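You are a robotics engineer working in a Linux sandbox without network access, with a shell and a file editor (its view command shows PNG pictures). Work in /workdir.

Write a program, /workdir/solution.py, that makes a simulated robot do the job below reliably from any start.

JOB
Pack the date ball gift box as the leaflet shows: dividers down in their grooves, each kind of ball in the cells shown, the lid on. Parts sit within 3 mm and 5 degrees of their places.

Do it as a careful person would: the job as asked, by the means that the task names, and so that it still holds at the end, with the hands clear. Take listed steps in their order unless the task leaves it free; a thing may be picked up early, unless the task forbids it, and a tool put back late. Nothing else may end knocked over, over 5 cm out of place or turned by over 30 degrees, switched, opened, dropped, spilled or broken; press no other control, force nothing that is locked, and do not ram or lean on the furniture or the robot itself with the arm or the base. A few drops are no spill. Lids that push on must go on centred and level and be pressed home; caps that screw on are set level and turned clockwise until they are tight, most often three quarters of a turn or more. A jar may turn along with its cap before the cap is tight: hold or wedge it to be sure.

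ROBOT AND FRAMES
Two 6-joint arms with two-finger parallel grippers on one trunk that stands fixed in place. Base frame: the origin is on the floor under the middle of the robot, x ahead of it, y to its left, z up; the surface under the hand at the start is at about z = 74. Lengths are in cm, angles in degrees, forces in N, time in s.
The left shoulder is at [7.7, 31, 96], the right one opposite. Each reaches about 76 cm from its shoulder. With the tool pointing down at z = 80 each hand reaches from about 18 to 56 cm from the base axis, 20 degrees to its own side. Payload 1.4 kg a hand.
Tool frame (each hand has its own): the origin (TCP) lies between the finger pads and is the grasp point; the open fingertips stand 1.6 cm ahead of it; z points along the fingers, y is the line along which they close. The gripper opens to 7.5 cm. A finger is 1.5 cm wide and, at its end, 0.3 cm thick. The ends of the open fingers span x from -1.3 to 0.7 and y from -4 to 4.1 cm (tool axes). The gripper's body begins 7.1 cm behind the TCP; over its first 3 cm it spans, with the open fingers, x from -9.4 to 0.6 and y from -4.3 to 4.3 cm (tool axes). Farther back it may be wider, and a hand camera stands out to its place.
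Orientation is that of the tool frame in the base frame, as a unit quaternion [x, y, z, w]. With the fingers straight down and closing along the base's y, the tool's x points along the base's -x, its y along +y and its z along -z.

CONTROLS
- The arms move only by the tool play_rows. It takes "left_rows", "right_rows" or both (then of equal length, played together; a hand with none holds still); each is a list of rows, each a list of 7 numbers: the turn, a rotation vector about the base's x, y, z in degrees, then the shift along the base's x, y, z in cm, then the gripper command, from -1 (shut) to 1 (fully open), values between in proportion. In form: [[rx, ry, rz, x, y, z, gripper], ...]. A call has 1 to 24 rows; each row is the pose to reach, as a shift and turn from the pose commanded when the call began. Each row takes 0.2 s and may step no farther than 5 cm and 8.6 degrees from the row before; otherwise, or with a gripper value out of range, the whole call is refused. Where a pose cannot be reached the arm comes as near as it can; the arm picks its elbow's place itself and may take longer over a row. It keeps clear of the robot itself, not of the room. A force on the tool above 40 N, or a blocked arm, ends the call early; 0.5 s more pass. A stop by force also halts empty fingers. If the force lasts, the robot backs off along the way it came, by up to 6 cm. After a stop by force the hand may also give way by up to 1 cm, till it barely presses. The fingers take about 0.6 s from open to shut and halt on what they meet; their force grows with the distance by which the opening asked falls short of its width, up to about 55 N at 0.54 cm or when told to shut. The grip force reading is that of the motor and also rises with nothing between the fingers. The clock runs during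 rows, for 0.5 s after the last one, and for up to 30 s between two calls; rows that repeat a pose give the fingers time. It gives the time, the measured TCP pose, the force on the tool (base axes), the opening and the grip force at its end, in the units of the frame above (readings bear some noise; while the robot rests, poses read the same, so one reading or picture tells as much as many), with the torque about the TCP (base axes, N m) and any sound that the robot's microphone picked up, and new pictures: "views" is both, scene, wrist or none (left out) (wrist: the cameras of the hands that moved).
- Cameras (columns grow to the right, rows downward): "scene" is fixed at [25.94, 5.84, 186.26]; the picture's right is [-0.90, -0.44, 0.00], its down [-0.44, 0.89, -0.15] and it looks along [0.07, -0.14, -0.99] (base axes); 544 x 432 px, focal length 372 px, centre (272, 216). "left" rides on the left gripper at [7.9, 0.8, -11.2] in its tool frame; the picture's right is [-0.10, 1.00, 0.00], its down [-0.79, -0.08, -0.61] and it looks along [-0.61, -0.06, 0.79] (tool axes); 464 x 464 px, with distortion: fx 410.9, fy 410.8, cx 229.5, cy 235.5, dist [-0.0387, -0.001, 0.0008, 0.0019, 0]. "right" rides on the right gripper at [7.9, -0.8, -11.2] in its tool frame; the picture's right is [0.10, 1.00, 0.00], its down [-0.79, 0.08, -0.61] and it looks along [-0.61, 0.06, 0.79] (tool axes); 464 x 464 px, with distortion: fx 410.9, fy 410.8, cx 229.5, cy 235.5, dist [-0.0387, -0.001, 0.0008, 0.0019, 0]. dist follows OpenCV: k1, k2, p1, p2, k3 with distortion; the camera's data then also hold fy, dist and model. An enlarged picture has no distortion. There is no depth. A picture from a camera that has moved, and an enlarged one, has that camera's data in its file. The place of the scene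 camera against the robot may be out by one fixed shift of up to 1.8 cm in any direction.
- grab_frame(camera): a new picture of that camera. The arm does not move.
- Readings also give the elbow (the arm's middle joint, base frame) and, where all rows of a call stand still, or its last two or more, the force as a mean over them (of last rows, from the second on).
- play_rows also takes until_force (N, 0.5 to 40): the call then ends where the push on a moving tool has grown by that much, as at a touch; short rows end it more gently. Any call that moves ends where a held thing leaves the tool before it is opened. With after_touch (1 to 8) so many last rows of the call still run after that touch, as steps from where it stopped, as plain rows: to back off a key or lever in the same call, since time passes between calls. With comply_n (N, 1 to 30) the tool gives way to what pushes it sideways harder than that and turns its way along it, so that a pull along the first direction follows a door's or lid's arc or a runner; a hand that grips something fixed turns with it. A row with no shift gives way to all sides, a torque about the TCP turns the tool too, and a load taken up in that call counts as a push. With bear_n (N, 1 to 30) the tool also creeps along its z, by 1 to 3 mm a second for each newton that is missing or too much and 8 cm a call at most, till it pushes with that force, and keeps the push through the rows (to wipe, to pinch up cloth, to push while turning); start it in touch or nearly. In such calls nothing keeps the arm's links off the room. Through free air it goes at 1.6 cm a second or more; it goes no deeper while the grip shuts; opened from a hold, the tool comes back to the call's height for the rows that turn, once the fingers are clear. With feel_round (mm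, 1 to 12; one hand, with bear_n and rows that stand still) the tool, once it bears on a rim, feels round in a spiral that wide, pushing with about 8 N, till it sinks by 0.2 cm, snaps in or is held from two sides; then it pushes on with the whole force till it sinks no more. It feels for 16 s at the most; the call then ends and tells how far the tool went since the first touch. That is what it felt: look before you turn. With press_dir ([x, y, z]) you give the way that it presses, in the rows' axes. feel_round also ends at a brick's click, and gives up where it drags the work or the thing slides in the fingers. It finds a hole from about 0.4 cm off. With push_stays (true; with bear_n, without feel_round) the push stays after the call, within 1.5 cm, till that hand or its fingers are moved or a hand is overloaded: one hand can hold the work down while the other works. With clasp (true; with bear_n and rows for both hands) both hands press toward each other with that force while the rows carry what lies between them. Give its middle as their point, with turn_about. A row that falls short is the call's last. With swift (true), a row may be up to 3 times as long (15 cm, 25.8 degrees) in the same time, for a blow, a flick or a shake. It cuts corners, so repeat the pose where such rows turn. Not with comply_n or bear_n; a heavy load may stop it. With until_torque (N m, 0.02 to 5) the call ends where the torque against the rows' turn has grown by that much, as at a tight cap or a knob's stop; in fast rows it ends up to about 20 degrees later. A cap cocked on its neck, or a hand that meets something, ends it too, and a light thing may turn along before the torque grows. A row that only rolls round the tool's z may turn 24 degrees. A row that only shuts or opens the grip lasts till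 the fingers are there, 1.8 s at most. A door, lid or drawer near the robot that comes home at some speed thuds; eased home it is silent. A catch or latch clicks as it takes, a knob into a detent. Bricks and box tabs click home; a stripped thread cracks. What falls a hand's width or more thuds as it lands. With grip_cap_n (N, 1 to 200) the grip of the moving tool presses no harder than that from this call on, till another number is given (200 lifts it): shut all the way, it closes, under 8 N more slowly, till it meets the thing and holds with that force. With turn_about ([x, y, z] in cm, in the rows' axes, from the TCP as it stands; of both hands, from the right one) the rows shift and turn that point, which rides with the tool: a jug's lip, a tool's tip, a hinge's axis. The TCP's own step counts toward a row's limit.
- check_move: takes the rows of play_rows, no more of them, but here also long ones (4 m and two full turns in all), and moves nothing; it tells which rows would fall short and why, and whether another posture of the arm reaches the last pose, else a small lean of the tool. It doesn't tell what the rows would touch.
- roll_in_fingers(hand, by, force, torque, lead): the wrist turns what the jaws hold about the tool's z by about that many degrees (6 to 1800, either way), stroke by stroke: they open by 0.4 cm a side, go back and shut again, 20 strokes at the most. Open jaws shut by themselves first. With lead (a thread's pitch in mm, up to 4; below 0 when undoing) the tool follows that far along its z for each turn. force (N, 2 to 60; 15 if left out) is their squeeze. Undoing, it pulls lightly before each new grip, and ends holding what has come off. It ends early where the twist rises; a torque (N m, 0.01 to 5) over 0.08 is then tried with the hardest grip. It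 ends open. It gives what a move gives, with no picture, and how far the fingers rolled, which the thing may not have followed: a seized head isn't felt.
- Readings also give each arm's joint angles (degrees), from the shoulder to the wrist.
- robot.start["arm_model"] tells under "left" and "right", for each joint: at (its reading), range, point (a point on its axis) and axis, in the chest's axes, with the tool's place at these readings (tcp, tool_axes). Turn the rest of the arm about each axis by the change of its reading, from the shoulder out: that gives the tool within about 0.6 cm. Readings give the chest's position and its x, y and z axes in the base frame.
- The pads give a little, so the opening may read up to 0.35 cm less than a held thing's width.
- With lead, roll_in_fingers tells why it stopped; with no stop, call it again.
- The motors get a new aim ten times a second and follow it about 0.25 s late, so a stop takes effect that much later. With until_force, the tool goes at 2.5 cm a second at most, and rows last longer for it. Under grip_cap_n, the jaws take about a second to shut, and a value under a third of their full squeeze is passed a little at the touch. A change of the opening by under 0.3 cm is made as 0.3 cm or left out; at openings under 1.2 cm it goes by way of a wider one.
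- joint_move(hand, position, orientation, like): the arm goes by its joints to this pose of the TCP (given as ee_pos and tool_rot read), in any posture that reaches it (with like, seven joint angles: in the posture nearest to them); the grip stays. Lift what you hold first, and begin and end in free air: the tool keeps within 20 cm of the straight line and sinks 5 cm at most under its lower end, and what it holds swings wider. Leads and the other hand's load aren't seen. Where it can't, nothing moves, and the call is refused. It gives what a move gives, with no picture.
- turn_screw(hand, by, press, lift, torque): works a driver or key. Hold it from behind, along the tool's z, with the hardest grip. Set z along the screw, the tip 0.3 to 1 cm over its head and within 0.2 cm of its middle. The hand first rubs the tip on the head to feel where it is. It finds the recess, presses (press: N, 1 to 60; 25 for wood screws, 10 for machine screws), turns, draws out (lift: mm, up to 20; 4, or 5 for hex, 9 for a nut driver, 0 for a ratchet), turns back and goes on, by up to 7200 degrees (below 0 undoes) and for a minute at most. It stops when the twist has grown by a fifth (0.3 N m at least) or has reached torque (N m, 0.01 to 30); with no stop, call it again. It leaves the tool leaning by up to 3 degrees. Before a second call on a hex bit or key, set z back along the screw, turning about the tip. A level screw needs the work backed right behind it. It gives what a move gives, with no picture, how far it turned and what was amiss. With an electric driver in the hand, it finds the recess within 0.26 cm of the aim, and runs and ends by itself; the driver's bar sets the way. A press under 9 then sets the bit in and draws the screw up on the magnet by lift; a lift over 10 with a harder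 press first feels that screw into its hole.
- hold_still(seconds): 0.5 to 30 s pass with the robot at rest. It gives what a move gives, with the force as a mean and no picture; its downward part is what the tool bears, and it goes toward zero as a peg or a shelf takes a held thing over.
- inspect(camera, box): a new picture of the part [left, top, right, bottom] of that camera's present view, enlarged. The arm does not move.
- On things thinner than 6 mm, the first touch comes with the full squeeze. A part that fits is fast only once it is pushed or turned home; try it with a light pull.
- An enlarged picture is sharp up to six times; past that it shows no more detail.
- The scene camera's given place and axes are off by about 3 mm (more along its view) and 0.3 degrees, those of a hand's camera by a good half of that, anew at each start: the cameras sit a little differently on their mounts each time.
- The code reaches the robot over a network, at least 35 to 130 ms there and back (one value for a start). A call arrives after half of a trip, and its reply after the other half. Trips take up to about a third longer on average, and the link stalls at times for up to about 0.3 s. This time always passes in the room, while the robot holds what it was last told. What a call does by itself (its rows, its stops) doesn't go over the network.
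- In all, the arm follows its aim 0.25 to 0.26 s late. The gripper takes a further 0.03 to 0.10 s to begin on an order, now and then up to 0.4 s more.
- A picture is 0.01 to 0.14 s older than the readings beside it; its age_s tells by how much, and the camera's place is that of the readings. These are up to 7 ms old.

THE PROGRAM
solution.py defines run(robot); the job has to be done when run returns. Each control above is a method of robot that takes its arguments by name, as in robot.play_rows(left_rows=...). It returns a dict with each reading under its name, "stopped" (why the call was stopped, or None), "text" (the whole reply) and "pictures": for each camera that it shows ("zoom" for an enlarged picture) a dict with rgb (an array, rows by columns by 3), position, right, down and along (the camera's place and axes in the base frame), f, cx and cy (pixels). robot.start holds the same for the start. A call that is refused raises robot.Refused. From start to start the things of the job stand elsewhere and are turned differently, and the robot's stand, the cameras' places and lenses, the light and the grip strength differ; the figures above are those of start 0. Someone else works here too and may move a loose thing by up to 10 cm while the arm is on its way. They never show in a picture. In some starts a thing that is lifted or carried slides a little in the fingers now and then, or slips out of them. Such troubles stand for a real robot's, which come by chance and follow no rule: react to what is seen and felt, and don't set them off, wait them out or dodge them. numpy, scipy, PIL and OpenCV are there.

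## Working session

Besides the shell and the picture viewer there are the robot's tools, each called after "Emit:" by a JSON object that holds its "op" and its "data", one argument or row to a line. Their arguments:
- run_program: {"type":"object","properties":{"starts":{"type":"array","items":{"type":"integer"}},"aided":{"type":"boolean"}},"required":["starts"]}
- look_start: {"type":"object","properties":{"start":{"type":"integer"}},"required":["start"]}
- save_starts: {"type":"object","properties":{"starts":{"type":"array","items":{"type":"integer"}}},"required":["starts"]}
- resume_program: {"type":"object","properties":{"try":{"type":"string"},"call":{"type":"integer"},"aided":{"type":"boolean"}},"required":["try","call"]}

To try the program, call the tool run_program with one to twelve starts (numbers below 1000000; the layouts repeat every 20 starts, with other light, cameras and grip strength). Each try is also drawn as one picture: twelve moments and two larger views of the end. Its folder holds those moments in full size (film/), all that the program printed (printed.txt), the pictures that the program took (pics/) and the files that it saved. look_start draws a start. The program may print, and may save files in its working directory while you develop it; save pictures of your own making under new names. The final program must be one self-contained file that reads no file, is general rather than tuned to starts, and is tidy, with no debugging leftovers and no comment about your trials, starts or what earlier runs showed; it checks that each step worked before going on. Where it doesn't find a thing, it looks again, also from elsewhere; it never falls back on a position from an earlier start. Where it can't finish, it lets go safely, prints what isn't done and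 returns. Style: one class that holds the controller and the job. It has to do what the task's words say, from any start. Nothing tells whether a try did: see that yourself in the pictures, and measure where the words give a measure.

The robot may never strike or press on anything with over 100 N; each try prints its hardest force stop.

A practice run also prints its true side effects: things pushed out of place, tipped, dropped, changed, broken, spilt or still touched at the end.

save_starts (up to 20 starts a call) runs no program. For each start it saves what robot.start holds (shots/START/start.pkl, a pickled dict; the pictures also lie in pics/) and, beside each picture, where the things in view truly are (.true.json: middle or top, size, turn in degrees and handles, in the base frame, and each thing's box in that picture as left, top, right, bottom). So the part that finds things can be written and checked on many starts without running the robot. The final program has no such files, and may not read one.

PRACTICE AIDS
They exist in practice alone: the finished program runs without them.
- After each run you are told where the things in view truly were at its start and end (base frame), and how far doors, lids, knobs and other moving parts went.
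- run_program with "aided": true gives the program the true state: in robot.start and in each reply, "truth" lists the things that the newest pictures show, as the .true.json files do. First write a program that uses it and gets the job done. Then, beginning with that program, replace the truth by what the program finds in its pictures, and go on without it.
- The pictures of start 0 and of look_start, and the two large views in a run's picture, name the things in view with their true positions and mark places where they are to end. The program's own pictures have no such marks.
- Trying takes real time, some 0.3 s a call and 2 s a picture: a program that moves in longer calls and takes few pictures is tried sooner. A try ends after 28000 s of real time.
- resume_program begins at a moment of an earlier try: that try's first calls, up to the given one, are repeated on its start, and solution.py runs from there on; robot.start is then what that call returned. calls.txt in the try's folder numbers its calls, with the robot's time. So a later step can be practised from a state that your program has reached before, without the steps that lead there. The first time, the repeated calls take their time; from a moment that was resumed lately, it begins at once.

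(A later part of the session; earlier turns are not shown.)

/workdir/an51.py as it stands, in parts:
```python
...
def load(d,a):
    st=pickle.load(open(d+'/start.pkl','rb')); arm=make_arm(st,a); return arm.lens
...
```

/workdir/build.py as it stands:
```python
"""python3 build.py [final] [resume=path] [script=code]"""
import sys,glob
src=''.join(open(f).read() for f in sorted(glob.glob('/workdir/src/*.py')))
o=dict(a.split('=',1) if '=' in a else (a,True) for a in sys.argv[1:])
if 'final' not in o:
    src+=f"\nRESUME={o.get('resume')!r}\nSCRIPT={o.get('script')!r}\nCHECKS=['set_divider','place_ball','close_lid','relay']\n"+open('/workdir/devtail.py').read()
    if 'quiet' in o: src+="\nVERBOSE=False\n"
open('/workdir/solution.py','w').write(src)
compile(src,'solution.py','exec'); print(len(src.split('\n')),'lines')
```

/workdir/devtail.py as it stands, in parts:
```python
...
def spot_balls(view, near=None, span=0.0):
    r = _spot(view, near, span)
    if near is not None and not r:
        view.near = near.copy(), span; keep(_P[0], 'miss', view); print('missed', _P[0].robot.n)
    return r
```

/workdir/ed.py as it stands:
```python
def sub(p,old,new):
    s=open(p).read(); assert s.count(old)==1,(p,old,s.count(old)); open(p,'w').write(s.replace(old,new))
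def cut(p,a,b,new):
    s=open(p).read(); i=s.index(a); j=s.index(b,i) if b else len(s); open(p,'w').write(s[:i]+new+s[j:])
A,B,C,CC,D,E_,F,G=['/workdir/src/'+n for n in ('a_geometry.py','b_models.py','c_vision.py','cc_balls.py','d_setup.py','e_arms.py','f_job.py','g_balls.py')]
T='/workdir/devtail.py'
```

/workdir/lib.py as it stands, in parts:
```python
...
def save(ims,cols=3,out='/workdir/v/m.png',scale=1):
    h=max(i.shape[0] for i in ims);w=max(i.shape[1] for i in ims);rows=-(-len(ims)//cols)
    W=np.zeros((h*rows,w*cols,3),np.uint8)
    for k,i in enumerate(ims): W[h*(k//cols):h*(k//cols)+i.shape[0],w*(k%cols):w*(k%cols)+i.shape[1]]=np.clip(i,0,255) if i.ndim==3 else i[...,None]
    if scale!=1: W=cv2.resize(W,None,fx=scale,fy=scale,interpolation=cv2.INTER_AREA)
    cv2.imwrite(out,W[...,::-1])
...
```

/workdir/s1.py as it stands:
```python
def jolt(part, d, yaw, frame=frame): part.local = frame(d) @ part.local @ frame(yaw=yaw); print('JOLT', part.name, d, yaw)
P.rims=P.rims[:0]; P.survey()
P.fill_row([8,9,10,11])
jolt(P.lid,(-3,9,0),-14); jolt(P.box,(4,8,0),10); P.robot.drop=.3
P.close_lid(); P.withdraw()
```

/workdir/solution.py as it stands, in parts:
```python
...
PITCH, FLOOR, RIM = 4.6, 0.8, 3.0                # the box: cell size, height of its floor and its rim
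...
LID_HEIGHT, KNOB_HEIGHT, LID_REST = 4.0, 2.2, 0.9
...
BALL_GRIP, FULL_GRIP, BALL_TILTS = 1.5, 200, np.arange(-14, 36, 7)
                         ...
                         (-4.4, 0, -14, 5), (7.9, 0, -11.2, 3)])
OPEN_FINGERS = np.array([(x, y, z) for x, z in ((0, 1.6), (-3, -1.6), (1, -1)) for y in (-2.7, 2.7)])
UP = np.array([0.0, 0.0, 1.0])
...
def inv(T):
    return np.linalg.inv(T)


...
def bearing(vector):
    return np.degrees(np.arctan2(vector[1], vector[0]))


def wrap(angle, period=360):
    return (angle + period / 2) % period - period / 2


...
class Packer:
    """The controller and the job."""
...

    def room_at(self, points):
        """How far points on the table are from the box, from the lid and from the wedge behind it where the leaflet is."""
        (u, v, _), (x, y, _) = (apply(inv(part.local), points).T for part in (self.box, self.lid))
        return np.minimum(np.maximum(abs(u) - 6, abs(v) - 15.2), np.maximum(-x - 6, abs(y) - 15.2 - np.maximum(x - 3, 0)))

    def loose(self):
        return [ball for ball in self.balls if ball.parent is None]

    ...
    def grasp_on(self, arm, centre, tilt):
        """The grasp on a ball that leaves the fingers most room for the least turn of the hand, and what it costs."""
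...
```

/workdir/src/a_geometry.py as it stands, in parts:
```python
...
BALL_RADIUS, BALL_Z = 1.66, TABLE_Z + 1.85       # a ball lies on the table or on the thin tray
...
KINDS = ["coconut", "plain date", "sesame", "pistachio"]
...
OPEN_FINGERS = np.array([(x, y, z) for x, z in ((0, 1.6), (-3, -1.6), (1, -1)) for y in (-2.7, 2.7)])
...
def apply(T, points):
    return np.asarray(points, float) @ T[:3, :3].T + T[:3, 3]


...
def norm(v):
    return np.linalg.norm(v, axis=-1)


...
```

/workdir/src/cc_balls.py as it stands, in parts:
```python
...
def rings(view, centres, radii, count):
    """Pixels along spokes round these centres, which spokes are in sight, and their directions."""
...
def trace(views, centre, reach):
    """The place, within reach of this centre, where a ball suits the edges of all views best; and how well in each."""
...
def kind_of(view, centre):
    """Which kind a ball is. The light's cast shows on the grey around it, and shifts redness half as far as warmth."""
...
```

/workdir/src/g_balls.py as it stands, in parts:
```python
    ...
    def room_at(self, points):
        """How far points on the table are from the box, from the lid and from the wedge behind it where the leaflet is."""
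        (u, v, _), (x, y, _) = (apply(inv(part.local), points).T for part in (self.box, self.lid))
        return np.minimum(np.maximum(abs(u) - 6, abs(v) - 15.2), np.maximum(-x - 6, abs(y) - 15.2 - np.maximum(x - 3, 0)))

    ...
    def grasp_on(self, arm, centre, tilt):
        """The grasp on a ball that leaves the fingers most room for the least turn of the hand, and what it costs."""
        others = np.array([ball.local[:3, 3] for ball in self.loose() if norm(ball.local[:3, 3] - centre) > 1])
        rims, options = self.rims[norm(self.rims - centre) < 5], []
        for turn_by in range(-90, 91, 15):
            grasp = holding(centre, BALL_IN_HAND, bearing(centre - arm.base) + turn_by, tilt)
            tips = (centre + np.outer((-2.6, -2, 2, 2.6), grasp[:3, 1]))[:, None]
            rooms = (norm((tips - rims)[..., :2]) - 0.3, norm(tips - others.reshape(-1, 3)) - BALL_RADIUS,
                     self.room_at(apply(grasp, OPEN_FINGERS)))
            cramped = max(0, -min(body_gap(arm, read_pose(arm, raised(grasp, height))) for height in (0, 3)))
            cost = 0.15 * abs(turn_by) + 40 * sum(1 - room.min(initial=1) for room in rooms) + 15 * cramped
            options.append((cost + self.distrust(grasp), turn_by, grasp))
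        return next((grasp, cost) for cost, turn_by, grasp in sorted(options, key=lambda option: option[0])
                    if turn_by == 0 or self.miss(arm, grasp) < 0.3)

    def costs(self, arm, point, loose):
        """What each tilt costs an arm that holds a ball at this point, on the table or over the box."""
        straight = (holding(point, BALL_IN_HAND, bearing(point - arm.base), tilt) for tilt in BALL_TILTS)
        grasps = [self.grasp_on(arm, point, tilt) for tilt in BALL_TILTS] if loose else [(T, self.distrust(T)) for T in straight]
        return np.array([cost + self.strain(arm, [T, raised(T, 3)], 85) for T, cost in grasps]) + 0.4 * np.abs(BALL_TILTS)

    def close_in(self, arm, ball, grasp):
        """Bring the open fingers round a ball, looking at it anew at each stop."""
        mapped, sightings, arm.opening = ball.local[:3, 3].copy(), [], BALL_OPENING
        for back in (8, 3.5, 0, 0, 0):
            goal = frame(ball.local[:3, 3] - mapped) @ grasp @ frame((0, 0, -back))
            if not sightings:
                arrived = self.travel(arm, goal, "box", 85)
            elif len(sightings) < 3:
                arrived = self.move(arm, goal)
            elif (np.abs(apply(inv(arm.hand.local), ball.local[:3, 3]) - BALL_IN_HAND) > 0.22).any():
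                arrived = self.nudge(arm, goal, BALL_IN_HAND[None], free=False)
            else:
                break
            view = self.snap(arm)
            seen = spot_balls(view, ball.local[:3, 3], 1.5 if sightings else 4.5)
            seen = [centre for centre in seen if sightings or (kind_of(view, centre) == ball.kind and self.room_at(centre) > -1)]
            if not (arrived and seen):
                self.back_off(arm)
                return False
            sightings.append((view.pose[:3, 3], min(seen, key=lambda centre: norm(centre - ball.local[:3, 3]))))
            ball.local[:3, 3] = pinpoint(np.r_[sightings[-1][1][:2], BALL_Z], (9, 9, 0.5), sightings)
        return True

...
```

```bash
cd /workdir; cat src/cc_balls.py
```

```text
# ---------------------------------------------------------------- balls and the leaflet's key

def edge_field(view, faint):
    """The doubled direction of the change of colour at each pixel: of length near 1 where it is more than faint."""
    colour = cv2.GaussianBlur(np.log(view.rgb + 20), (0, 0), 0.9)
    dx, dy = (cv2.Sobel(colour, cv2.CV_32F, *order, scale=1 / 8) for order in ((1, 0), (0, 1)))
    xx, xy, yy = (dx * dx).sum(2), (dx * dy).sum(2), (dy * dy).sum(2)
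    return np.dstack([xx - yy, 2 * xy]) / (xx + yy + faint * np.sqrt(xx + yy) + 1e-6)[..., None]


def rings(view, centres, radii, count):
    """Pixels along spokes round these centres, which spokes are in sight, and their directions."""
    sight = unit(centres - view.pose[:3, 3])
    u, angles = unit(np.cross(sight, view.pose[:3, 0])), np.linspace(0, 2 * np.pi, count, endpoint=False)[:, None]
    spokes = np.cos(angles) * u[..., None, :] + np.sin(angles) * np.cross(sight, u)[..., None, :]
    pixels = project(view, centres[..., None, None, :] + np.array(radii)[:, None] * spokes[..., None, :])[0]
    return pixels, (inside(view, pixels, 2) & (sample(view.blind, pixels) == 0)).all(-1), spokes


def roundness(field, pixels):
    """How well the picture's edges run round the rings, from -1 to 1 for each of their pixels."""
    tangent = unit(np.roll(pixels, 1, -3) - np.roll(pixels, -1, -3))
    (x, y), (cos, sin) = np.moveaxis(tangent, -1, 0), np.moveaxis(sample(field, pixels), -1, 0)
    return (y * y - x * x) * cos - 2 * x * y * sin


def outline(view, centre):
    """Fit a circle to the ball near this centre. Its size in the picture tells how far off it is."""
    eye, offsets, field = view.pose[:3, 3], np.linspace(-0.5, 0.5, 51), edge_field(view, 0.05)
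    grid = np.array(list(product(np.linspace(-1, 1, 11), np.linspace(-1, 1, 11), np.linspace(-0.4, 0.4, 5))))
    for reach in (0.3, 0.1, 0.04):
        pixels, clear, spokes = rings(view, centre, BALL_RADIUS + offsets, 72)
        if clear.mean() < 0.35:
            return None
        match, axes = np.maximum(roundness(field, pixels)[clear], 0) ** 2, spokes[[0, 18]]
        at = np.interp(reach * (grid[:, :2] @ axes @ spokes[clear].T + grid[:, 2:]), offsets, np.arange(51))
        best = reach * grid[np.interp(at + 51 * np.arange(len(match)), np.arange(match.size), match.ravel()).sum(1).argmax()]
        centre = eye + (centre + best[:2] @ axes - eye) * BALL_RADIUS / (BALL_RADIUS + best[2])
    pixels, clear, _ = rings(view, centre, BALL_RADIUS + np.linspace(-0.1, 0.1, 5), 72)
    if (roundness(edge_field(view, 0.004), pixels)[clear].max(1) > 0.72).sum() < 0.7 * max(clear.sum(), 32):
        return None
    return centre


def trace(views, centre, reach):
    """The place, within reach of this centre, where a ball suits the edges of all views best; and how well in each."""
    grid = np.array(list(product(np.linspace(-1, 1, 11), repeat=3)))
    fields = [cv2.GaussianBlur(edge_field(view, 0.05), (0, 0), 0.03 * view.f[0] / norm(centre - view.pose[:3, 3]))
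              for view in views]
    for share in (1, 0.3):
        centres = centre + share * grid * reach
        match = [roundness(field, rings(view, centres, [BALL_RADIUS], 60)[0]) for view, field in zip(views, fields)]
        match = (np.maximum(match, 0) ** 2).mean((2, 3))
        best = match.sum(0).argmax()
        centre = centres[best]
    return centre, match[:, best]


def fingertip_shift(views):
    """How far the fingertips are, in these views of one hand, from where its camera's given place has them."""
    edge = np.vstack([np.linspace(a, b, n, endpoint=False) for a, b, n in zip(TIP_OUTLINE, TIP_OUTLINE[1:], (14, 6, 14))])
    hand, field = views[-1].eye, np.mean([edge_field(view, 0.03) for view in views], 0)
    tips, shift = np.array([(edge + (0, hand.width / 2, 0)) * (1, side, 1) for side in (-1, 1)]), np.zeros(3)
    for reach in (0.9, 0.3, 0.1):
        shifts = shift + reach * np.array(list(product(np.linspace(-1, 1, 13), repeat=3)))
        pixels = project(views[-1], apply(hand.local, tips + shifts[:, None, None]))[0]
        match = roundness(cv2.GaussianBlur(field, (0, 0), 2.5 * reach), pixels[..., None, :])[..., 1:-1, 0]
        shift = shifts[((np.maximum(match, 0) ** 2).mean((1, 2)) - 0.1 * norm(shifts) ** 2).argmax()]
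    return shift


def kind_of(view, centre):
    """Which kind a ball is. The light's cast shows on the grey around it, and shifts redness half as far as warmth."""
    colour = sample(view.rgb, rings(view, centre, BALL_RADIUS * np.linspace(0.1, 1.6, 16), 72)[0])
    redness, warmth, _ = tones(colour[:, :7].mean((0, 1)))
    hue, grey = redness - warmth / 2, np.percentile(tones(colour[:, -4:])[..., 1], 25)
    return KINDS.index("pistachio" if hue < -0.075 else "coconut" if warmth - grey / 2 < 0.14 else
                       "sesame" if hue < -0.005 else "plain date")


def pinpoint(guess, spread, sightings):
    """A ball's centre from a guess and from (camera, centre) pairs. These tell the direction better than the range."""
    weight = np.diag(1 / np.array(spread) ** 2)
    moment = weight @ guess
    for eye, centre in sightings:
        along = np.outer(*[unit(centre - eye)] * 2)
        more = (np.eye(3) - along) / (0.005 * norm(centre - eye)) ** 2 + along / (0.025 * norm(centre - eye)) ** 2
        weight, moment = weight + more, moment + more @ centre
    return np.linalg.solve(weight, moment)


def spot_balls(view, near=None, span=0.0):
    """The centres of the balls that lie about in a view, all or those within a span of a point."""
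    middle = at_height(view, view.centre * [1, 0.5], BALL_Z)[0] if near is None else near
    size = view.f[0] / norm(middle - view.pose[:3, 3])
    grid = np.arange(0, len(view.rgb), max(2.0, 0.2 * size))
    centres = at_height(view, np.array(list(product(grid, grid))), middle[2])
    centres = centres[norm(centres - view.pose[:3, 3]) < 70]
    if near is not None:
        centres = centres[norm(centres - near) < span]
    pixels, clear, _ = rings(view, centres, [BALL_RADIUS], 24)
    match = roundness(cv2.GaussianBlur(edge_field(view, 0.01), (0, 0), 0.08 * size), pixels)[..., 0]
    score = (match * clear).sum(1) / np.maximum(clear.sum(1), 16)
    balls = []
    while len(score) and score.max() > (0.4 if near is None else 0.25):
        balls.append(outline(view, centres[score.argmax()]))
        score[norm(centres - centres[score.argmax()]) < 2.8] = 0
    return [centre for centre in balls if centre is not None]


def spot_rims(view):
    """Points along the long straight edges in a view, such as the tray's rim, and a little beyond their ends."""
    found = cv2.createLineSegmentDetector().detect(view.rgb.mean(2).astype(np.uint8))[0].reshape(-1, 2, 2)
    start, end = (at_height(view, found[:, k], TABLE_Z + 1.2) for k in (0, 1))
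    long, beyond = (norm(end - start) > 3.5) & (sample(view.blind, found.mean(1)) == 0), 2 * unit(end - start)
    return np.linspace((start - beyond)[long], (end + beyond)[long], 60).reshape(-1, 3)


def read_key(view):
    """The kind of ball that the leaflet's picture from above shows in each cell, or None."""
    ink = (tones(cv2.GaussianBlur(view.rgb, (0, 0), 1))[..., 1] > 0.24).astype(np.uint8)
    ink = cv2.morphologyEx(ink, cv2.MORPH_CLOSE, np.ones((3, 3), np.uint8))
    plan = np.float32([(5.8, 15), (-5.8, 15), (5.8, -15), (-5.8, -15)])
    disc = np.array([p for p in product(np.linspace(-1, 1, 7), repeat=2) if norm(np.array(p)) <= 1])
    least, key = 0.055, None
    for contour in cv2.findContours(ink, cv2.RETR_LIST, cv2.CHAIN_APPROX_SIMPLE)[0]:
        corners = cv2.approxPolyDP(cv2.convexHull(contour), 0.03 * cv2.arcLength(contour, True), True)[:, 0]
        if len(corners) != 4 or cv2.contourArea(contour) < 1200 or not inside(view, corners, 3).all():
            continue
        sight = rays(view, corners)
        sides = np.argsort(-bearing(sight.T)).reshape(2, 2)
        order = [k for side in sides for k in side[np.argsort(-sight[side, 2])]]
        warp = cv2.getPerspectiveTransform(plan, np.float32(corners[order]))
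        cells, paper = (tones(np.median(sample(view.rgb, cv2.perspectiveTransform(np.float32(points), warp)), 1))
                        for points in (CELLS[:, None, :2] + disc, [plan * (1.5, 0.8)]))
        for gain in np.linspace(0.8, 1.25, 10):
            unlike = norm((gain * (cells - paper)[:, None] - PRINTED_TONES) * (1.6, 1, 0.2))
            if unlike.min(1).max() < least:
                least, key = unlike.min(1).max(), unlike.argmin(1).tolist()
    return key
```

```bash
cd /workdir; python3 - <<'EOF'
from ed import *
sub(G,'''            tips = (centre + np.outer((-2.6, -2, 2, 2.6), grasp[:3, 1]))[:, None]
            rooms = (norm((tips - rims)[..., :2]) - 0.3, norm(tips - others.reshape(-1, 3)) - BALL_RADIUS,
                     self.room_at(apply(grasp, OPEN_FINGERS)))
''','''            tips = (centre + np.outer((-2.6, -2, 2, 2.6), grasp[:3, 1]))[:, None]
            sight = (grasp @ arm.mount)[:3, 3] - centre
            rooms = (norm((tips - rims)[..., :2]) - 0.3, norm(tips - others.reshape(-1, 3)) - BALL_RADIUS,
                     self.room_at(apply(grasp, OPEN_FINGERS)), self.room_at(centre + np.outer((1, 2), sight / sight[2])))
''')
sub(G,'that leaves the fingers most room for the least turn of the hand, and what it costs.','with most room for the fingers and the sight, for the least turn; and what it costs.')
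EOF
python3 build.py resume=/workdir/runs/044_start45/state878.pkl script="$(cat s1.py)"
```

```text
1716 lines
```

Emit:
{"op": "resume_program", "data": {
  "try": "044_start45",
  "call": 878,
  "aided": true
}}

```text
start 45: the program ran to its end; ended at 2619 s after 554 calls; force stops 0; side effects: none; picture: runs/047_start45/film.png
truly, at the start (base frame, cm): wooden gift box middle [39.7, -4.9, 75.5], turned -90.0 degrees; long divider middle [42.1, -26.6, 76.3], turned -5.0 degrees; short divider middle [41.9, -29.7, 76.3], turned -5.0 degrees; short divider middle [41.6, -32.8, 76.3], turned -5.0 degrees; short divider middle [41.4, -35.9, 76.3], turned -5.0 degrees; short divider middle [41.1, -39.0, 76.3], turned -5.0 degrees; short divider middle [40.9, -42.0, 76.3], turned -5.0 degrees; coconut ball middle [41.7, 30.0, 76.0], turned 62.0 degrees; plain date ball middle [48.6, 31.7, 76.0], turned 48.0 degrees; sesame ball middle [34.2, 31.0, 76.0], turned 29.0 degrees; pistachio ball middle [52.1, 39.0, 75.6], turned 62.0 degrees; coconut ball middle [42.1, 38.1, 75.6], turned 83.0 degrees; plain date ball middle [48.9, 25.2, 76.0], turned 87.0 degrees; sesame ball middle [30.6, 25.4, 76.0], turned 110.0 degrees; pistachio ball middle [33.1, 39.1, 75.6], turned 152.0 degrees; coconut ball middle [43.3, 23.4, 76.0], turned 150.0 degrees
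truly, at the end (base frame, cm): wooden gift box middle [39.3, -4.9, 75.5], turned -88.0 degrees; long divider middle [39.3, -4.9, 75.9], turned 92.0 degrees; short divider middle [39.7, -14.1, 75.9], turned 2.0 degrees; short divider middle [39.5, -9.4, 75.9], turned 3.0 degrees; short divider middle [39.3, -4.9, 75.9], turned 2.0 degrees; short divider middle [39.1, -0.3, 75.9], turned 2.0 degrees; short divider middle [38.9, 4.3, 75.9], turned 2.0 degrees; coconut ball middle [41.2, 6.7, 76.4], turned 28.0 degrees; plain date ball middle [41.2, 2.3, 76.4], turned 74.0 degrees; sesame ball middle [41.3, -2.3, 76.4], turned -18.0 degrees; pistachio ball middle [37.5, -16.5, 76.4], turned 77.0 degrees; coconut ball middle [41.7, -11.7, 76.4], turned -54.0 degrees; plain date ball middle [42.2, -16.2, 76.4], turned 41.0 degrees; sesame ball middle [37.0, -11.7, 76.4], turned -100.0 degrees; pistachio ball middle [41.2, -7.0, 76.4], turned 39.0 degrees; coconut ball middle [37.0, -2.5, 76.4], turned 101.0 degrees
cpu 122 calls 1432
```

```bash
cd /workdir; python3 summ.py 047;  grep -nE "^take |^took|missed|!!" runs/047_start45/dev.txt | cut -c1-110; ls runs/047_start45/view*
```

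```text
047_start45 901:B10l35(25 0.24/0.35) 926:B11l35(56 0.27/0.34 0.14/0.12) 982:B9r7(41 miss) 1023:rescue(18) 1041:B8r28(39 miss) 1080:B8l35(36 miss) 1116:B9r35(40 miss) 1156:B9r7(40 miss) 1196:B8l28(27 miss) 1223:rescue(17) 1240:B8l28(75 0.54/0.53 0.23/0.11) 1315:B9r7(30 0.03) 1345:LID(87 2N !1 DROP)
24:take left sesame [37.3  11.54 75.85] 35 turn -61 cost 9
32:took True width 3.27 force 5.5 in hand [-0.19  0.    1.06]
58:take left pistachio [46.86 24.65 75.85] 35 turn 0 cost 0
66:took True width 3.27 force 5.7 in hand [-0.09  0.    0.92]
140:take right plain date [ 47.95 -18.74  75.85] 7 turn 0 cost 124
154:took False width 4.75 force 0.0 in hand [ 47.38 -17.5   75.47]
208:take right coconut [47.97 -6.98 75.85] 28 turn 45 cost 134
221:took False width 4.83 force 0.0 in hand [47.22 -6.72 75.42]
244:take left coconut [47.34 -6.1  75.85] 35 turn -45 cost 111
257:took False width 4.83 force 0.1 in hand [47.66 -6.46 76.08]
280:take right plain date [ 47.98 -18.11  75.85] 35 turn 46 cost 155
294:took False width 4.79 force 0.0 in hand [ 48.18 -16.82  74.85]
317:take right plain date [ 47.8  -19.83  75.85] 7 turn 15 cost 133
331:took False width 4.79 force 0.0 in hand [ 48.07 -18.67  75.51]
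354:take left coconut [42.83 12.   75.85] 28 turn -61 cost 9
356:missed 1199
358:took False width 4.83 force 0.1 in hand [42.83 12.   75.85]
410:take left coconut [48.14 -8.92 75.85] 28 turn -30 cost 145
422:took True width 3.31 force 3.3 in hand [0.44 0.   1.18]
502:take right plain date [ 47.83 -19.73  75.85] 7 turn -75 cost 139
515:took True width 3.12 force 5.9 in hand [-0.08  0.    1.31]
587: !! in the way: right 1367
runs/047_start45/view_miss_1199.pkl
```

```bash
cd /workdir; python3 - <<'EOF'
from ed import *
cut(G,'    def room_at(','    def loose(','''    def room_at(self, points, over=False):
        """How far points are beside, or also over, the box and the lid with the wedge behind it where the leaflet is."""
        (u, v, w), (x, y, z) = (apply(inv(part.local), points).T for part in (self.box, self.lid))
        beside = np.maximum([abs(u) - 5.8, -x - 5.8], [abs(v) - 15, abs(y) - 15 - np.maximum(x - 3, 0)])
        return (np.maximum(beside, [w - RIM, z - LID_HEIGHT]) if over else beside).min(0)

''')
sub(G,'''            sight = (grasp @ arm.mount)[:3, 3] - centre
''','''            sight = np.linspace(centre - 0.5 * UP, (grasp @ arm.mount)[:3, 3], 20)
''')
sub(G,"self.room_at(apply(grasp, OPEN_FINGERS)), self.room_at(centre + np.outer((1, 2), sight / sight[2])))","self.room_at(apply(grasp, OPEN_FINGERS), True), self.room_at(sight, True))")
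sub(A,"OPEN_FINGERS = np.array([(x, y, z) for x, z in ((0, 1.6), (-3, -1.6), (1, -1)) for y in (-2.7, 2.7)])",
"OPEN_FINGERS = np.linspace([(x, y, 1.6) for x in (-1, 0.8) for y in (-2.7, 2.7)],\n                           [(x, y, -5.2) for x in (-5.4, 1.5) for y in (-4.5, 4.5)], 8).reshape(-1, 3)")
EOF
python3 build.py; cat > t_gap.py <<'EOF'
import pickle, numpy as np, importlib.util, sys
src=open('solution.py').read().split('# ---- development harness')[0]
g={}; exec(src,g); globals().update(g)
P=Packer.__new__(Packer); st,_=pickle.load(open('runs/047_start45/state982.pkl','rb')); vars(P).update(st)
print(P.box.local[:3,3],P.lid.local[:3,3])
for b in P.loose():
  for arm in P.arms:
    c=b.local[:3,3]; print(arm.name,c.round(1),[(int(t),round(wrap(bearing(G[:3,1])-90)),round(k)) for t in BALL_TILTS for G,k in [P.grasp_on(arm,c,t)]], P.costs(arm,c,True).round())
EOF
python3 t_gap.py
```

```text
1718 lines
[40.11166026 -5.88604052 74.00005888] [54.72757028 -7.10656477 74.89999935]
left [47.8 -6.8 75.8] [(-14, -41, 136), (-7, -41, 125), (0, -41, 115), (7, -41, 123), (14, -86, 125), (21, -86, 125), (28, -86, 125), (35, -86, 127)] [292. 278. 227. 231. 231. 169. 158. 153.]
right [47.8 -6.8 75.8] [(-14, 29, 136), (-7, 29, 125), (0, 29, 120), (7, -1, 125), (14, -1, 125), (21, -1, 124), (28, -1, 120), (35, -1, 125)] [256. 240. 172. 155. 145. 135. 131. 139.]
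left [ 48.  -18.7  75.8] [(-14, -49, 173), (-7, -49, 174), (0, -49, 173), (7, -49, 169), (14, -49, 162), (21, -49, 156), (28, -49, 160), (35, -64, 165)] [371. 368. 304. 296. 286. 275. 276. 229.]
right [ 48.  -18.7  75.8] [(-14, 15, 126), (-7, 15, 113), (0, 15, 99), (7, 15, 94), (14, 15, 95), (21, 15, 103), (28, 0, 115), (35, 0, 123)] [240. 153. 119. 103. 100. 111. 126. 137.]
```

```bash
cd /workdir; python3 build.py resume=/workdir/runs/044_start45/state878.pkl script="$(cat s1.py)"
```

```text
1718 lines
```

Emit:
{"op": "resume_program", "data": {
  "try": "044_start45",
  "call": 878,
  "aided": true
}}

```text
start 45: the program ran to its end; ended at 3174 s after 745 calls; force stops 0; side effects: none; picture: runs/048_start45/film.png
truly, at the start (base frame, cm): wooden gift box middle [39.7, -4.9, 75.5], turned -90.0 degrees; long divider middle [42.1, -26.6, 76.3], turned -5.0 degrees; short divider middle [41.9, -29.7, 76.3], turned -5.0 degrees; short divider middle [41.6, -32.8, 76.3], turned -5.0 degrees; short divider middle [41.4, -35.9, 76.3], turned -5.0 degrees; short divider middle [41.1, -39.0, 76.3], turned -5.0 degrees; short divider middle [40.9, -42.0, 76.3], turned -5.0 degrees; coconut ball middle [41.7, 30.0, 76.0], turned 62.0 degrees; plain date ball middle [48.6, 31.7, 76.0], turned 48.0 degrees; sesame ball middle [34.2, 31.0, 76.0], turned 29.0 degrees; pistachio ball middle [52.1, 39.0, 75.6], turned 62.0 degrees; coconut ball middle [42.1, 38.1, 75.6], turned 83.0 degrees; plain date ball middle [48.9, 25.2, 76.0], turned 87.0 degrees; sesame ball middle [30.6, 25.4, 76.0], turned 110.0 degrees; pistachio ball middle [33.1, 39.1, 75.6], turned 152.0 degrees; coconut ball middle [43.3, 23.4, 76.0], turned 150.0 degrees
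truly, at the end (base frame, cm): wooden gift box middle [38.7, -5.7, 75.5], turned -90.0 degrees; long divider middle [38.7, -5.7, 75.9], turned 90.0 degrees; short divider middle [38.7, -14.9, 75.9], turned 0.0 degrees; short divider middle [38.7, -10.3, 75.9], turned 0.0 degrees; short divider middle [38.7, -5.7, 75.9], turned 0.0 degrees; short divider middle [38.7, -1.1, 75.9], turned 0.0 degrees; short divider middle [38.7, 3.5, 75.9], turned 0.0 degrees; coconut ball middle [41.1, 5.7, 76.4], turned 25.0 degrees; plain date ball middle [41.0, 1.3, 76.4], turned 71.0 degrees; sesame ball middle [40.8, -3.3, 76.4], turned -21.0 degrees; pistachio ball middle [36.1, -17.1, 76.4], turned 98.0 degrees; coconut ball middle [40.7, -12.6, 76.4], turned -57.0 degrees; plain date ball middle [41.0, -17.2, 76.4], turned 38.0 degrees; sesame ball middle [36.1, -12.5, 76.4], turned -102.0 degrees; pistachio ball middle [40.5, -7.7, 76.4], turned 34.0 degrees; coconut ball middle [36.7, -3.3, 76.4], turned 131.0 degrees
FAILED RuntimeError('not all balls could be found and taken')
cpu 237 calls 1623
```

```bash
cd /workdir; python3 summ.py 048;  grep -nE "^take |^took|missed|!!" runs/048_start45/dev.txt | cut -c1-110; ls runs/048_start45/view*
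```

```text
048_start45 901:B10l35(23 0.16/0.22) 924:B11l35(33 0.22/0.20) 957:B9r14(31 miss) 988:rescue(19) 1007:B8r28(34 miss) 1041:B9r14(29 miss) 1070:B9r14(31 miss) 1101:B8r35(40 miss) 1141:rescue(24) 1165:B8r28(34 miss) 1199:B8l35(31 miss) 1230:B9r14(41 miss) 1271:B8r-14(41 miss) 1312:B8r14(40 miss) 1352:B8r28(41 miss) 1393:B8r0(34 0.20/0.26) 1427:B9r14(33 miss) 1460:B9r35(29 miss) 1489:B9r14(41 miss) 1530:B9r14(28 miss) 1558:B9r28(38 miss) 1596:B9r35(26 miss)
   RuntimeError: not all balls could be found and taken
24:take left sesame [37.34 11.53 75.85] 35 turn -61 cost 9
32:took True width 3.27 force 5.5 in hand [-0.1   0.    0.94]
55:take left pistachio [46.84 24.6  75.85] 35 turn 0 cost 0
63:took True width 3.27 force 5.8 in hand [-0.09  0.    0.96]
108:take right plain date [ 47.99 -18.75  75.85] 14 turn 0 cost 96
112:missed 963
114:took False width 4.75 force 0.2 in hand [ 47.54 -18.53  75.59]
169:take right coconut [47.91 -6.85 75.85] 28 turn -30 cost 123
175:missed 1015
177:took False width 4.75 force 0.1 in hand [47.74 -7.43 75.71]
201:take right plain date [ 47.96 -18.76  75.85] 14 turn 0 cost 115
203:missed 1045
205:took False width 4.75 force 0.0 in hand [ 47.96 -18.76  75.85]
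229:take right plain date [ 47.99 -18.8   75.85] 14 turn 0 cost 134
233:missed 1076
235:took False width 4.75 force 0.1 in hand [ 47.69 -18.55  75.5 ]
259:take right coconut [47.97 -6.72 75.85] 35 turn 46 cost 130
271:took False width 4.79 force 0.0 in hand [47.55 -7.46 75.45]
335:take right coconut [47.85 -6.8  75.85] 28 turn -30 cost 140
341:missed 1173
343:took False width 4.79 force 0.0 in hand [48.09 -7.4  75.56]
367:take left coconut [47.76 -6.81 75.85] 35 turn -45 cost 127
373:missed 1206
375:took False width 4.79 force 0.1 in hand [47.18 -6.21 76.52]
399:take right plain date [ 47.85 -18.67  75.85] 14 turn -45 cost 148
412:took False width 4.79 force 0.0 in hand [ 48.4  -18.8   75.09]
436:take right coconut [46.79 -5.76 75.85] -14 turn 90 cost 119
448:took False width 4.79 force 0.1 in hand [47.99 -7.95 76.16]
472:take right coconut [47.79 -6.71 75.85] 14 turn 15 cost 139
484:took False width 4.83 force 0.0 in hand [47.53 -7.59 75.94]
508:take right coconut [46.78 -5.75 75.85] 28 turn 61 cost 137
521:took False width 4.83 force 0.1 in hand [47.52 -7.44 75.6 ]
545:take right coconut [46.79 -5.74 75.85] 0 turn -60 cost 125
559:took True width 3.27 force 5.7 in hand [-0.11  0.    1.03]
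588:take right plain date [ 47.91 -18.7   75.85] 14 turn 0 cost 155
594:missed 1434
596:took False width 4.79 force 0.1 in hand [ 47.72 -17.86  75.13]
620:take right plain date [ 47.99 -18.85  75.85] 35 turn 30 cost 148
622:missed 1464
624:took False width 4.79 force 0.0 in hand [ 47.99 -18.85  75.85]
648:take right plain date [ 47.98 -18.81  75.85] 14 turn 60 cost 173
661:took False width 4.79 force 0.1 in hand [ 47.4  -17.71  75.04]
685:take right plain date [ 47.93 -18.81  75.85] 14 turn 0 cost 172
691:missed 1538
693:took False width 4.79 force 0.1 in hand [ 47.77 -17.78  75.05]
714:take right plain date [ 48.02 -20.47  75.85] 28 turn -76 cost 153
726:took False width 4.79 force 0.0 in hand [ 47.94 -18.1   75.21]
749:take right plain date [ 48.34 -17.81  75.85] 35 turn -30 cost 175
751:missed 1600
753:took False width 4.79 force 0.1 in hand [ 48.34 -17.81  75.85]
runs/048_start45/view_miss_1015.pkl
runs/048_start45/view_miss_1045.pkl
runs/048_start45/view_miss_1076.pkl
runs/048_start45/view_miss_1173.pkl
runs/048_start45/view_miss_1206.pkl
runs/048_start45/view_miss_1434.pkl
runs/048_start45/view_miss_1464.pkl
runs/048_start45/view_miss_1538.pkl
runs/048_start45/view_miss_1600.pkl
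runs/048_start45/view_miss_963.pkl
```

```bash
cd /workdir; cat an49.py; python3 an49.py runs/048_start45/view_miss_{963,1015,1045,1076,1173,1434}.pkl; ls -t v | head -3
```

```text
import sys
from lib import *
ims=[]
for f in sys.argv[1:]:
    v=pickle.load(open(f,'rb')); v.rgb=v.rgb.astype(np.float32); im=v.rgb.astype(np.uint8).copy()
    c,span=v.near; px,clear,_=rings(v,c,[BALL_RADIUS],36)
    for p,k in zip(px[:,0],clear): cv2.circle(im,tuple(p.astype(int)),1,(0,255,0) if k else (255,0,0),-1)
    ims.append(im)
save(ims,3)
m.png
rests.pkl
kinds.pkl
```

View /workdir/v/m.png

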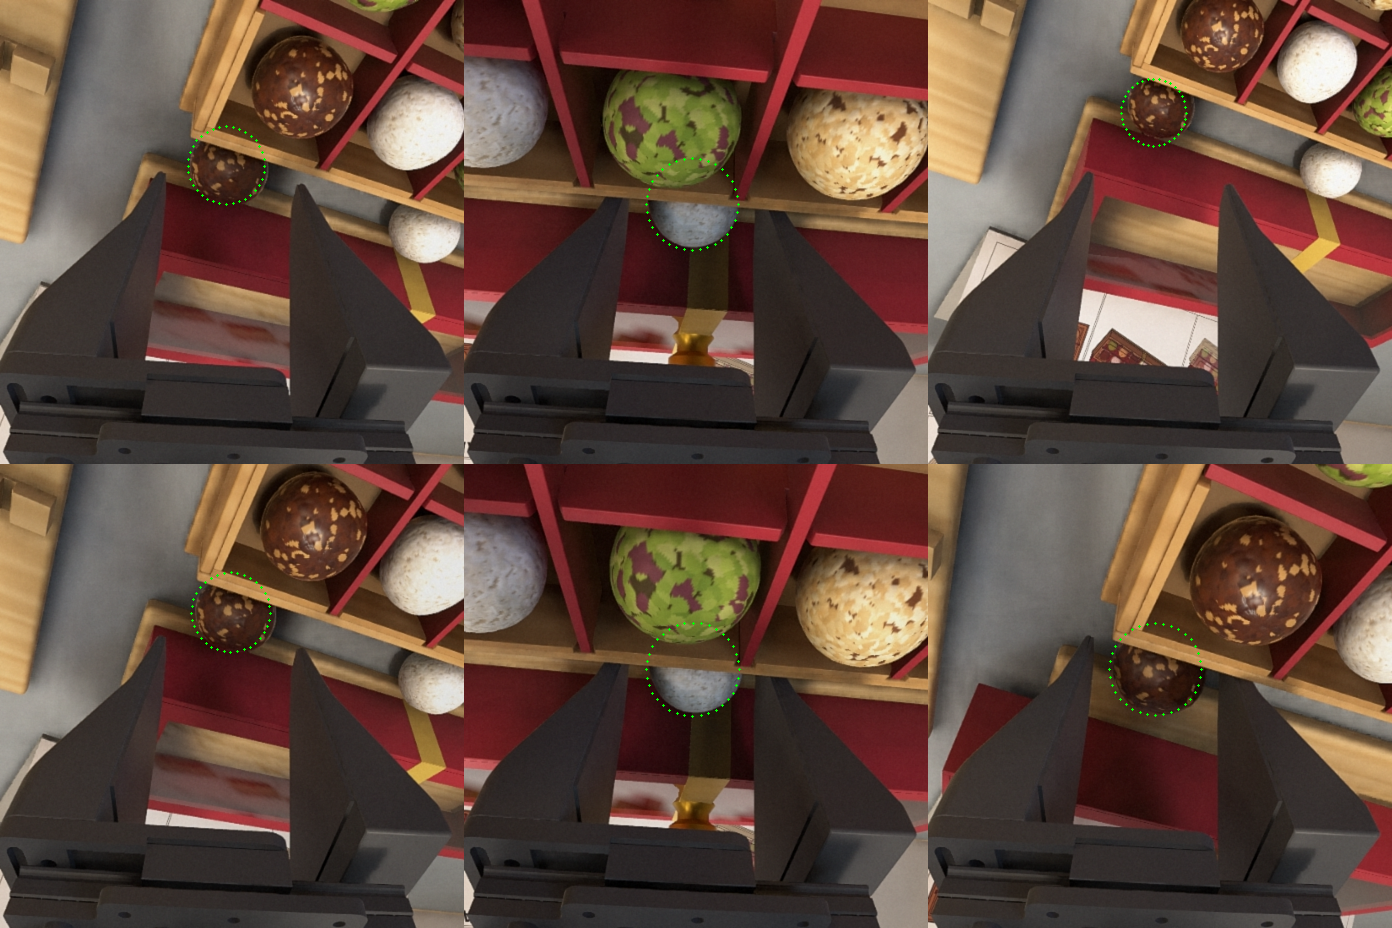

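```bash
cd /workdir; cat > an53.py <<'EOF'
import sys,glob
from lib import *
ims=[]
for f in sorted(glob.glob('runs/048_start45/view_miss_*.pkl')):
    v=pickle.load(open(f,'rb')); v.rgb=v.rgb.astype(np.float32); im=v.rgb.astype(np.uint8).copy()
    c,span=v.near; c2,m=trace([v],c,(0.8,0.8,0.15)); 
    print(f[-8:],span,(c2-c).round(2),m.round(2),'elsewhere',[trace([v],c+d,(0.8,0.8,0.15))[1].round(2)[0] for d in ((0,3.5,0),(0,-3.5,0))], KINDS[kind_of(v,c2)])
    px,clear,_=rings(v,c2,[BALL_RADIUS],36)
    for p,k in zip(px[:,0],clear): cv2.circle(im,tuple(p.astype(int)),1,(0,255,0) if k else (255,0,0),-1)
    ims.append(im[20:280,100:360])
save(ims,5)
EOF
python3 an53.py
```

```text
1015.pkl 1.5 [ 0.14  0.05 -0.2 ] [0.34] elsewhere [np.float64(0.08), np.float64(0.07)] coconut
1045.pkl 4.5 [-0.48  0.16 -0.15] [0.27] elsewhere [np.float64(0.18), np.float64(0.11)] plain date
1076.pkl 1.5 [0.05 0.16 0.08] [0.21] elsewhere [np.float64(0.11), np.float64(0.09)] plain date
1173.pkl 1.5 [ 0.05  0.11 -0.18] [0.35] elsewhere [np.float64(0.09), np.float64(0.07)] coconut
1206.pkl 1.5 [ 0.05  0.43 -0.14] [0.24] elsewhere [np.float64(0.09), np.float64(0.13)] coconut
1434.pkl 1.5 [-0.05  0.16 -0.03] [0.19] elsewhere [np.float64(0.13), np.float64(0.06)] plain date
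1464.pkl 4.5 [-0.06  1.04  0.18] [0.19] elsewhere [np.float64(0.13), np.float64(0.11)] plain date
1538.pkl 1.5 [-0.05  0.11  0.02] [0.15] elsewhere [np.float64(0.14), np.float64(0.05)] plain date
1600.pkl 4.5 [-0.75 -0.85  0.02] [0.19] elsewhere [np.float64(0.14), np.float64(0.11)] plain date
_963.pkl 1.5 [ 0.37  0.16 -0.12] [0.19] elsewhere [np.float64(0.1), np.float64(0.06)] plain date
```

View /workdir/v/m.png

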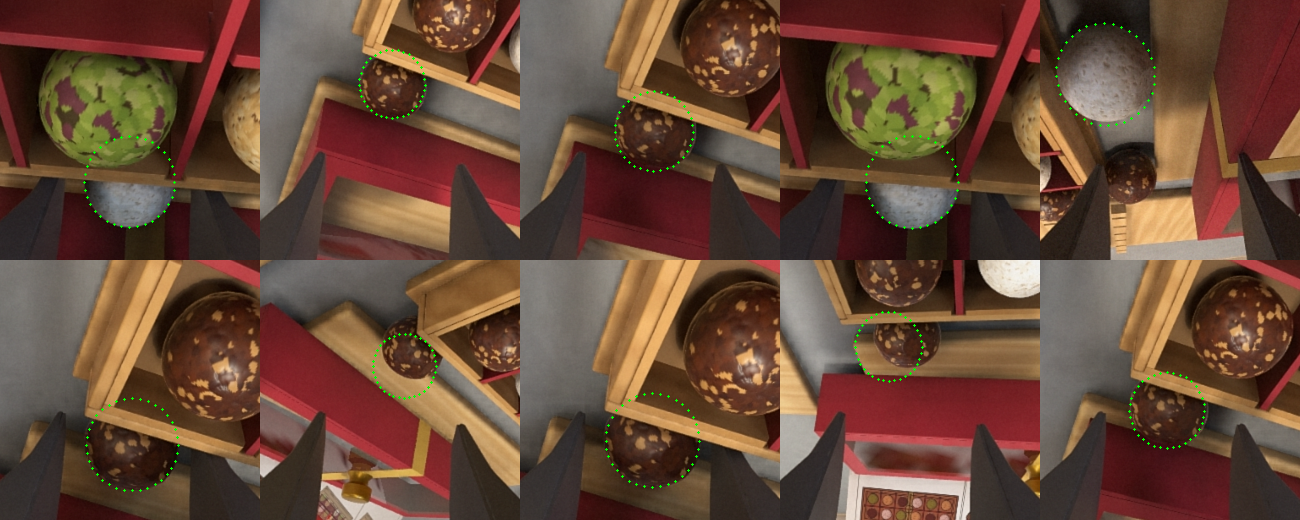

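```bash
cd /workdir; python3 - <<'EOF'
from ed import *
sub(G,'''            seen = spot_balls(view, ball.local[:3, 3], 1.5 if sightings else 4.5)
''','''            seen = spot_balls(view, ball.local[:3, 3], 1.5 if sightings else 4.5)
            if not seen and self.room_at(mapped) < 4:
                seen = [trace([view], ball.local[:3, 3], (0.6, 0.6, 0.15) if sightings else (1.6, 1.6, 0.15))[0]]
''')
sub(G,'"""Bring the open fingers round a ball, looking at it anew at each stop."""','"""Bring the open fingers round a ball, looking at it anew at each stop. Beside the box, part of it may be hidden."""')
EOF
python3 build.py resume=/workdir/runs/044_start45/state878.pkl script="$(cat s1.py)"
```

```text
1720 lines
```

Emit:
{"op": "resume_program", "data": {
  "try": "044_start45",
  "call": 878,
  "aided": true
}}

```text
start 45: the program ran to its end; ended at 1964 s after 234 calls; force stops 0; side effects: none; picture: runs/049_start45/film.png
truly, at the start (base frame, cm): wooden gift box middle [39.7, -4.9, 75.5], turned -90.0 degrees; long divider middle [42.1, -26.6, 76.3], turned -5.0 degrees; short divider middle [41.9, -29.7, 76.3], turned -5.0 degrees; short divider middle [41.6, -32.8, 76.3], turned -5.0 degrees; short divider middle [41.4, -35.9, 76.3], turned -5.0 degrees; short divider middle [41.1, -39.0, 76.3], turned -5.0 degrees; short divider middle [40.9, -42.0, 76.3], turned -5.0 degrees; coconut ball middle [41.7, 30.0, 76.0], turned 62.0 degrees; plain date ball middle [48.6, 31.7, 76.0], turned 48.0 degrees; sesame ball middle [34.2, 31.0, 76.0], turned 29.0 degrees; pistachio ball middle [52.1, 39.0, 75.6], turned 62.0 degrees; coconut ball middle [42.1, 38.1, 75.6], turned 83.0 degrees; plain date ball middle [48.9, 25.2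, 76.0], turned 87.0 degrees; sesame ball middle [30.6, 25.4, 76.0], turned 110.0 degrees; pistachio ball middle [33.1, 39.1, 75.6], turned 152.0 degrees; coconut ball middle [43.3, 23.4, 76.0], turned 150.0 degrees
truly, at the end (base frame, cm): wooden gift box middle [38.9, -5.6, 75.5], turned -89.0 degrees; long divider middle [38.9, -5.6, 75.9], turned 91.0 degrees; short divider middle [39.1, -14.8, 75.9], turned 2.0 degrees; short divider middle [39.0, -10.2, 75.9], turned 2.0 degrees; short divider middle [38.9, -5.6, 75.9], turned 1.0 degrees; short divider middle [38.8, -1.1, 75.9], turned 1.0 degrees; short divider middle [38.7, 3.5, 75.9], turned 1.0 degrees; coconut ball middle [41.0, 5.9, 76.4], turned 27.0 degrees; plain date ball middle [41.0, 1.5, 76.4], turned 73.0 degrees; sesame ball middle [40.9, -3.1, 76.4], turned -20.0 degrees; pistachio ball middle [36.6, -17.0, 76.4], turned 77.0 degrees; coconut ball middle [41.1, -12.4, 76.4], turned -55.0 degrees; plain date ball middle [41.5, -17.0, 76.4], turned 40.0 degrees; sesame ball middle [36.7, -12.5, 76.4], turned -104.0 degrees; pistachio ball middle [41.2, -7.7, 76.4], turned 36.0 degrees; coconut ball middle [36.3, -3.4, 76.4], turned 79.0 degrees
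cpu 38 calls 1112
```

```bash
cd /workdir; python3 summ.py 049;  grep -nE "^take |^took|missed|!!" runs/049_start45/dev.txt | cut -c1-110
```

```text
049_start45 901:B10l35(24 0.01/0.04) 925:B11l35(24 0.25/0.24) 949:B9r14(56 0.73 0.11) 1005:B8r28(34 0.16/0.26) 1039:LID(73 p2 2N DROP)
24:take left sesame [37.8  11.51 75.85] 35 turn -61 cost 9
32:took True width 3.27 force 5.5 in hand [-0.18  0.    0.93]
56:take left pistachio [46.86 24.57 75.85] 35 turn 0 cost 0
64:took True width 3.27 force 6.3 in hand [-0.11  0.    0.98]
97:take right plain date [ 47.92 -18.75  75.85] 14 turn 0 cost 93
99:missed 953
102:missed 955
105:missed 957
109:missed 960
113:missed 963
116:took True width 3.04 force 4.4 in hand [0.03 0.   1.56]
176:take right coconut [47.83 -6.76 75.85] 28 turn -30 cost 119
182:missed 1013
185:took True width 3.23 force 6.2 in hand [-0.05  0.    1.04]
```

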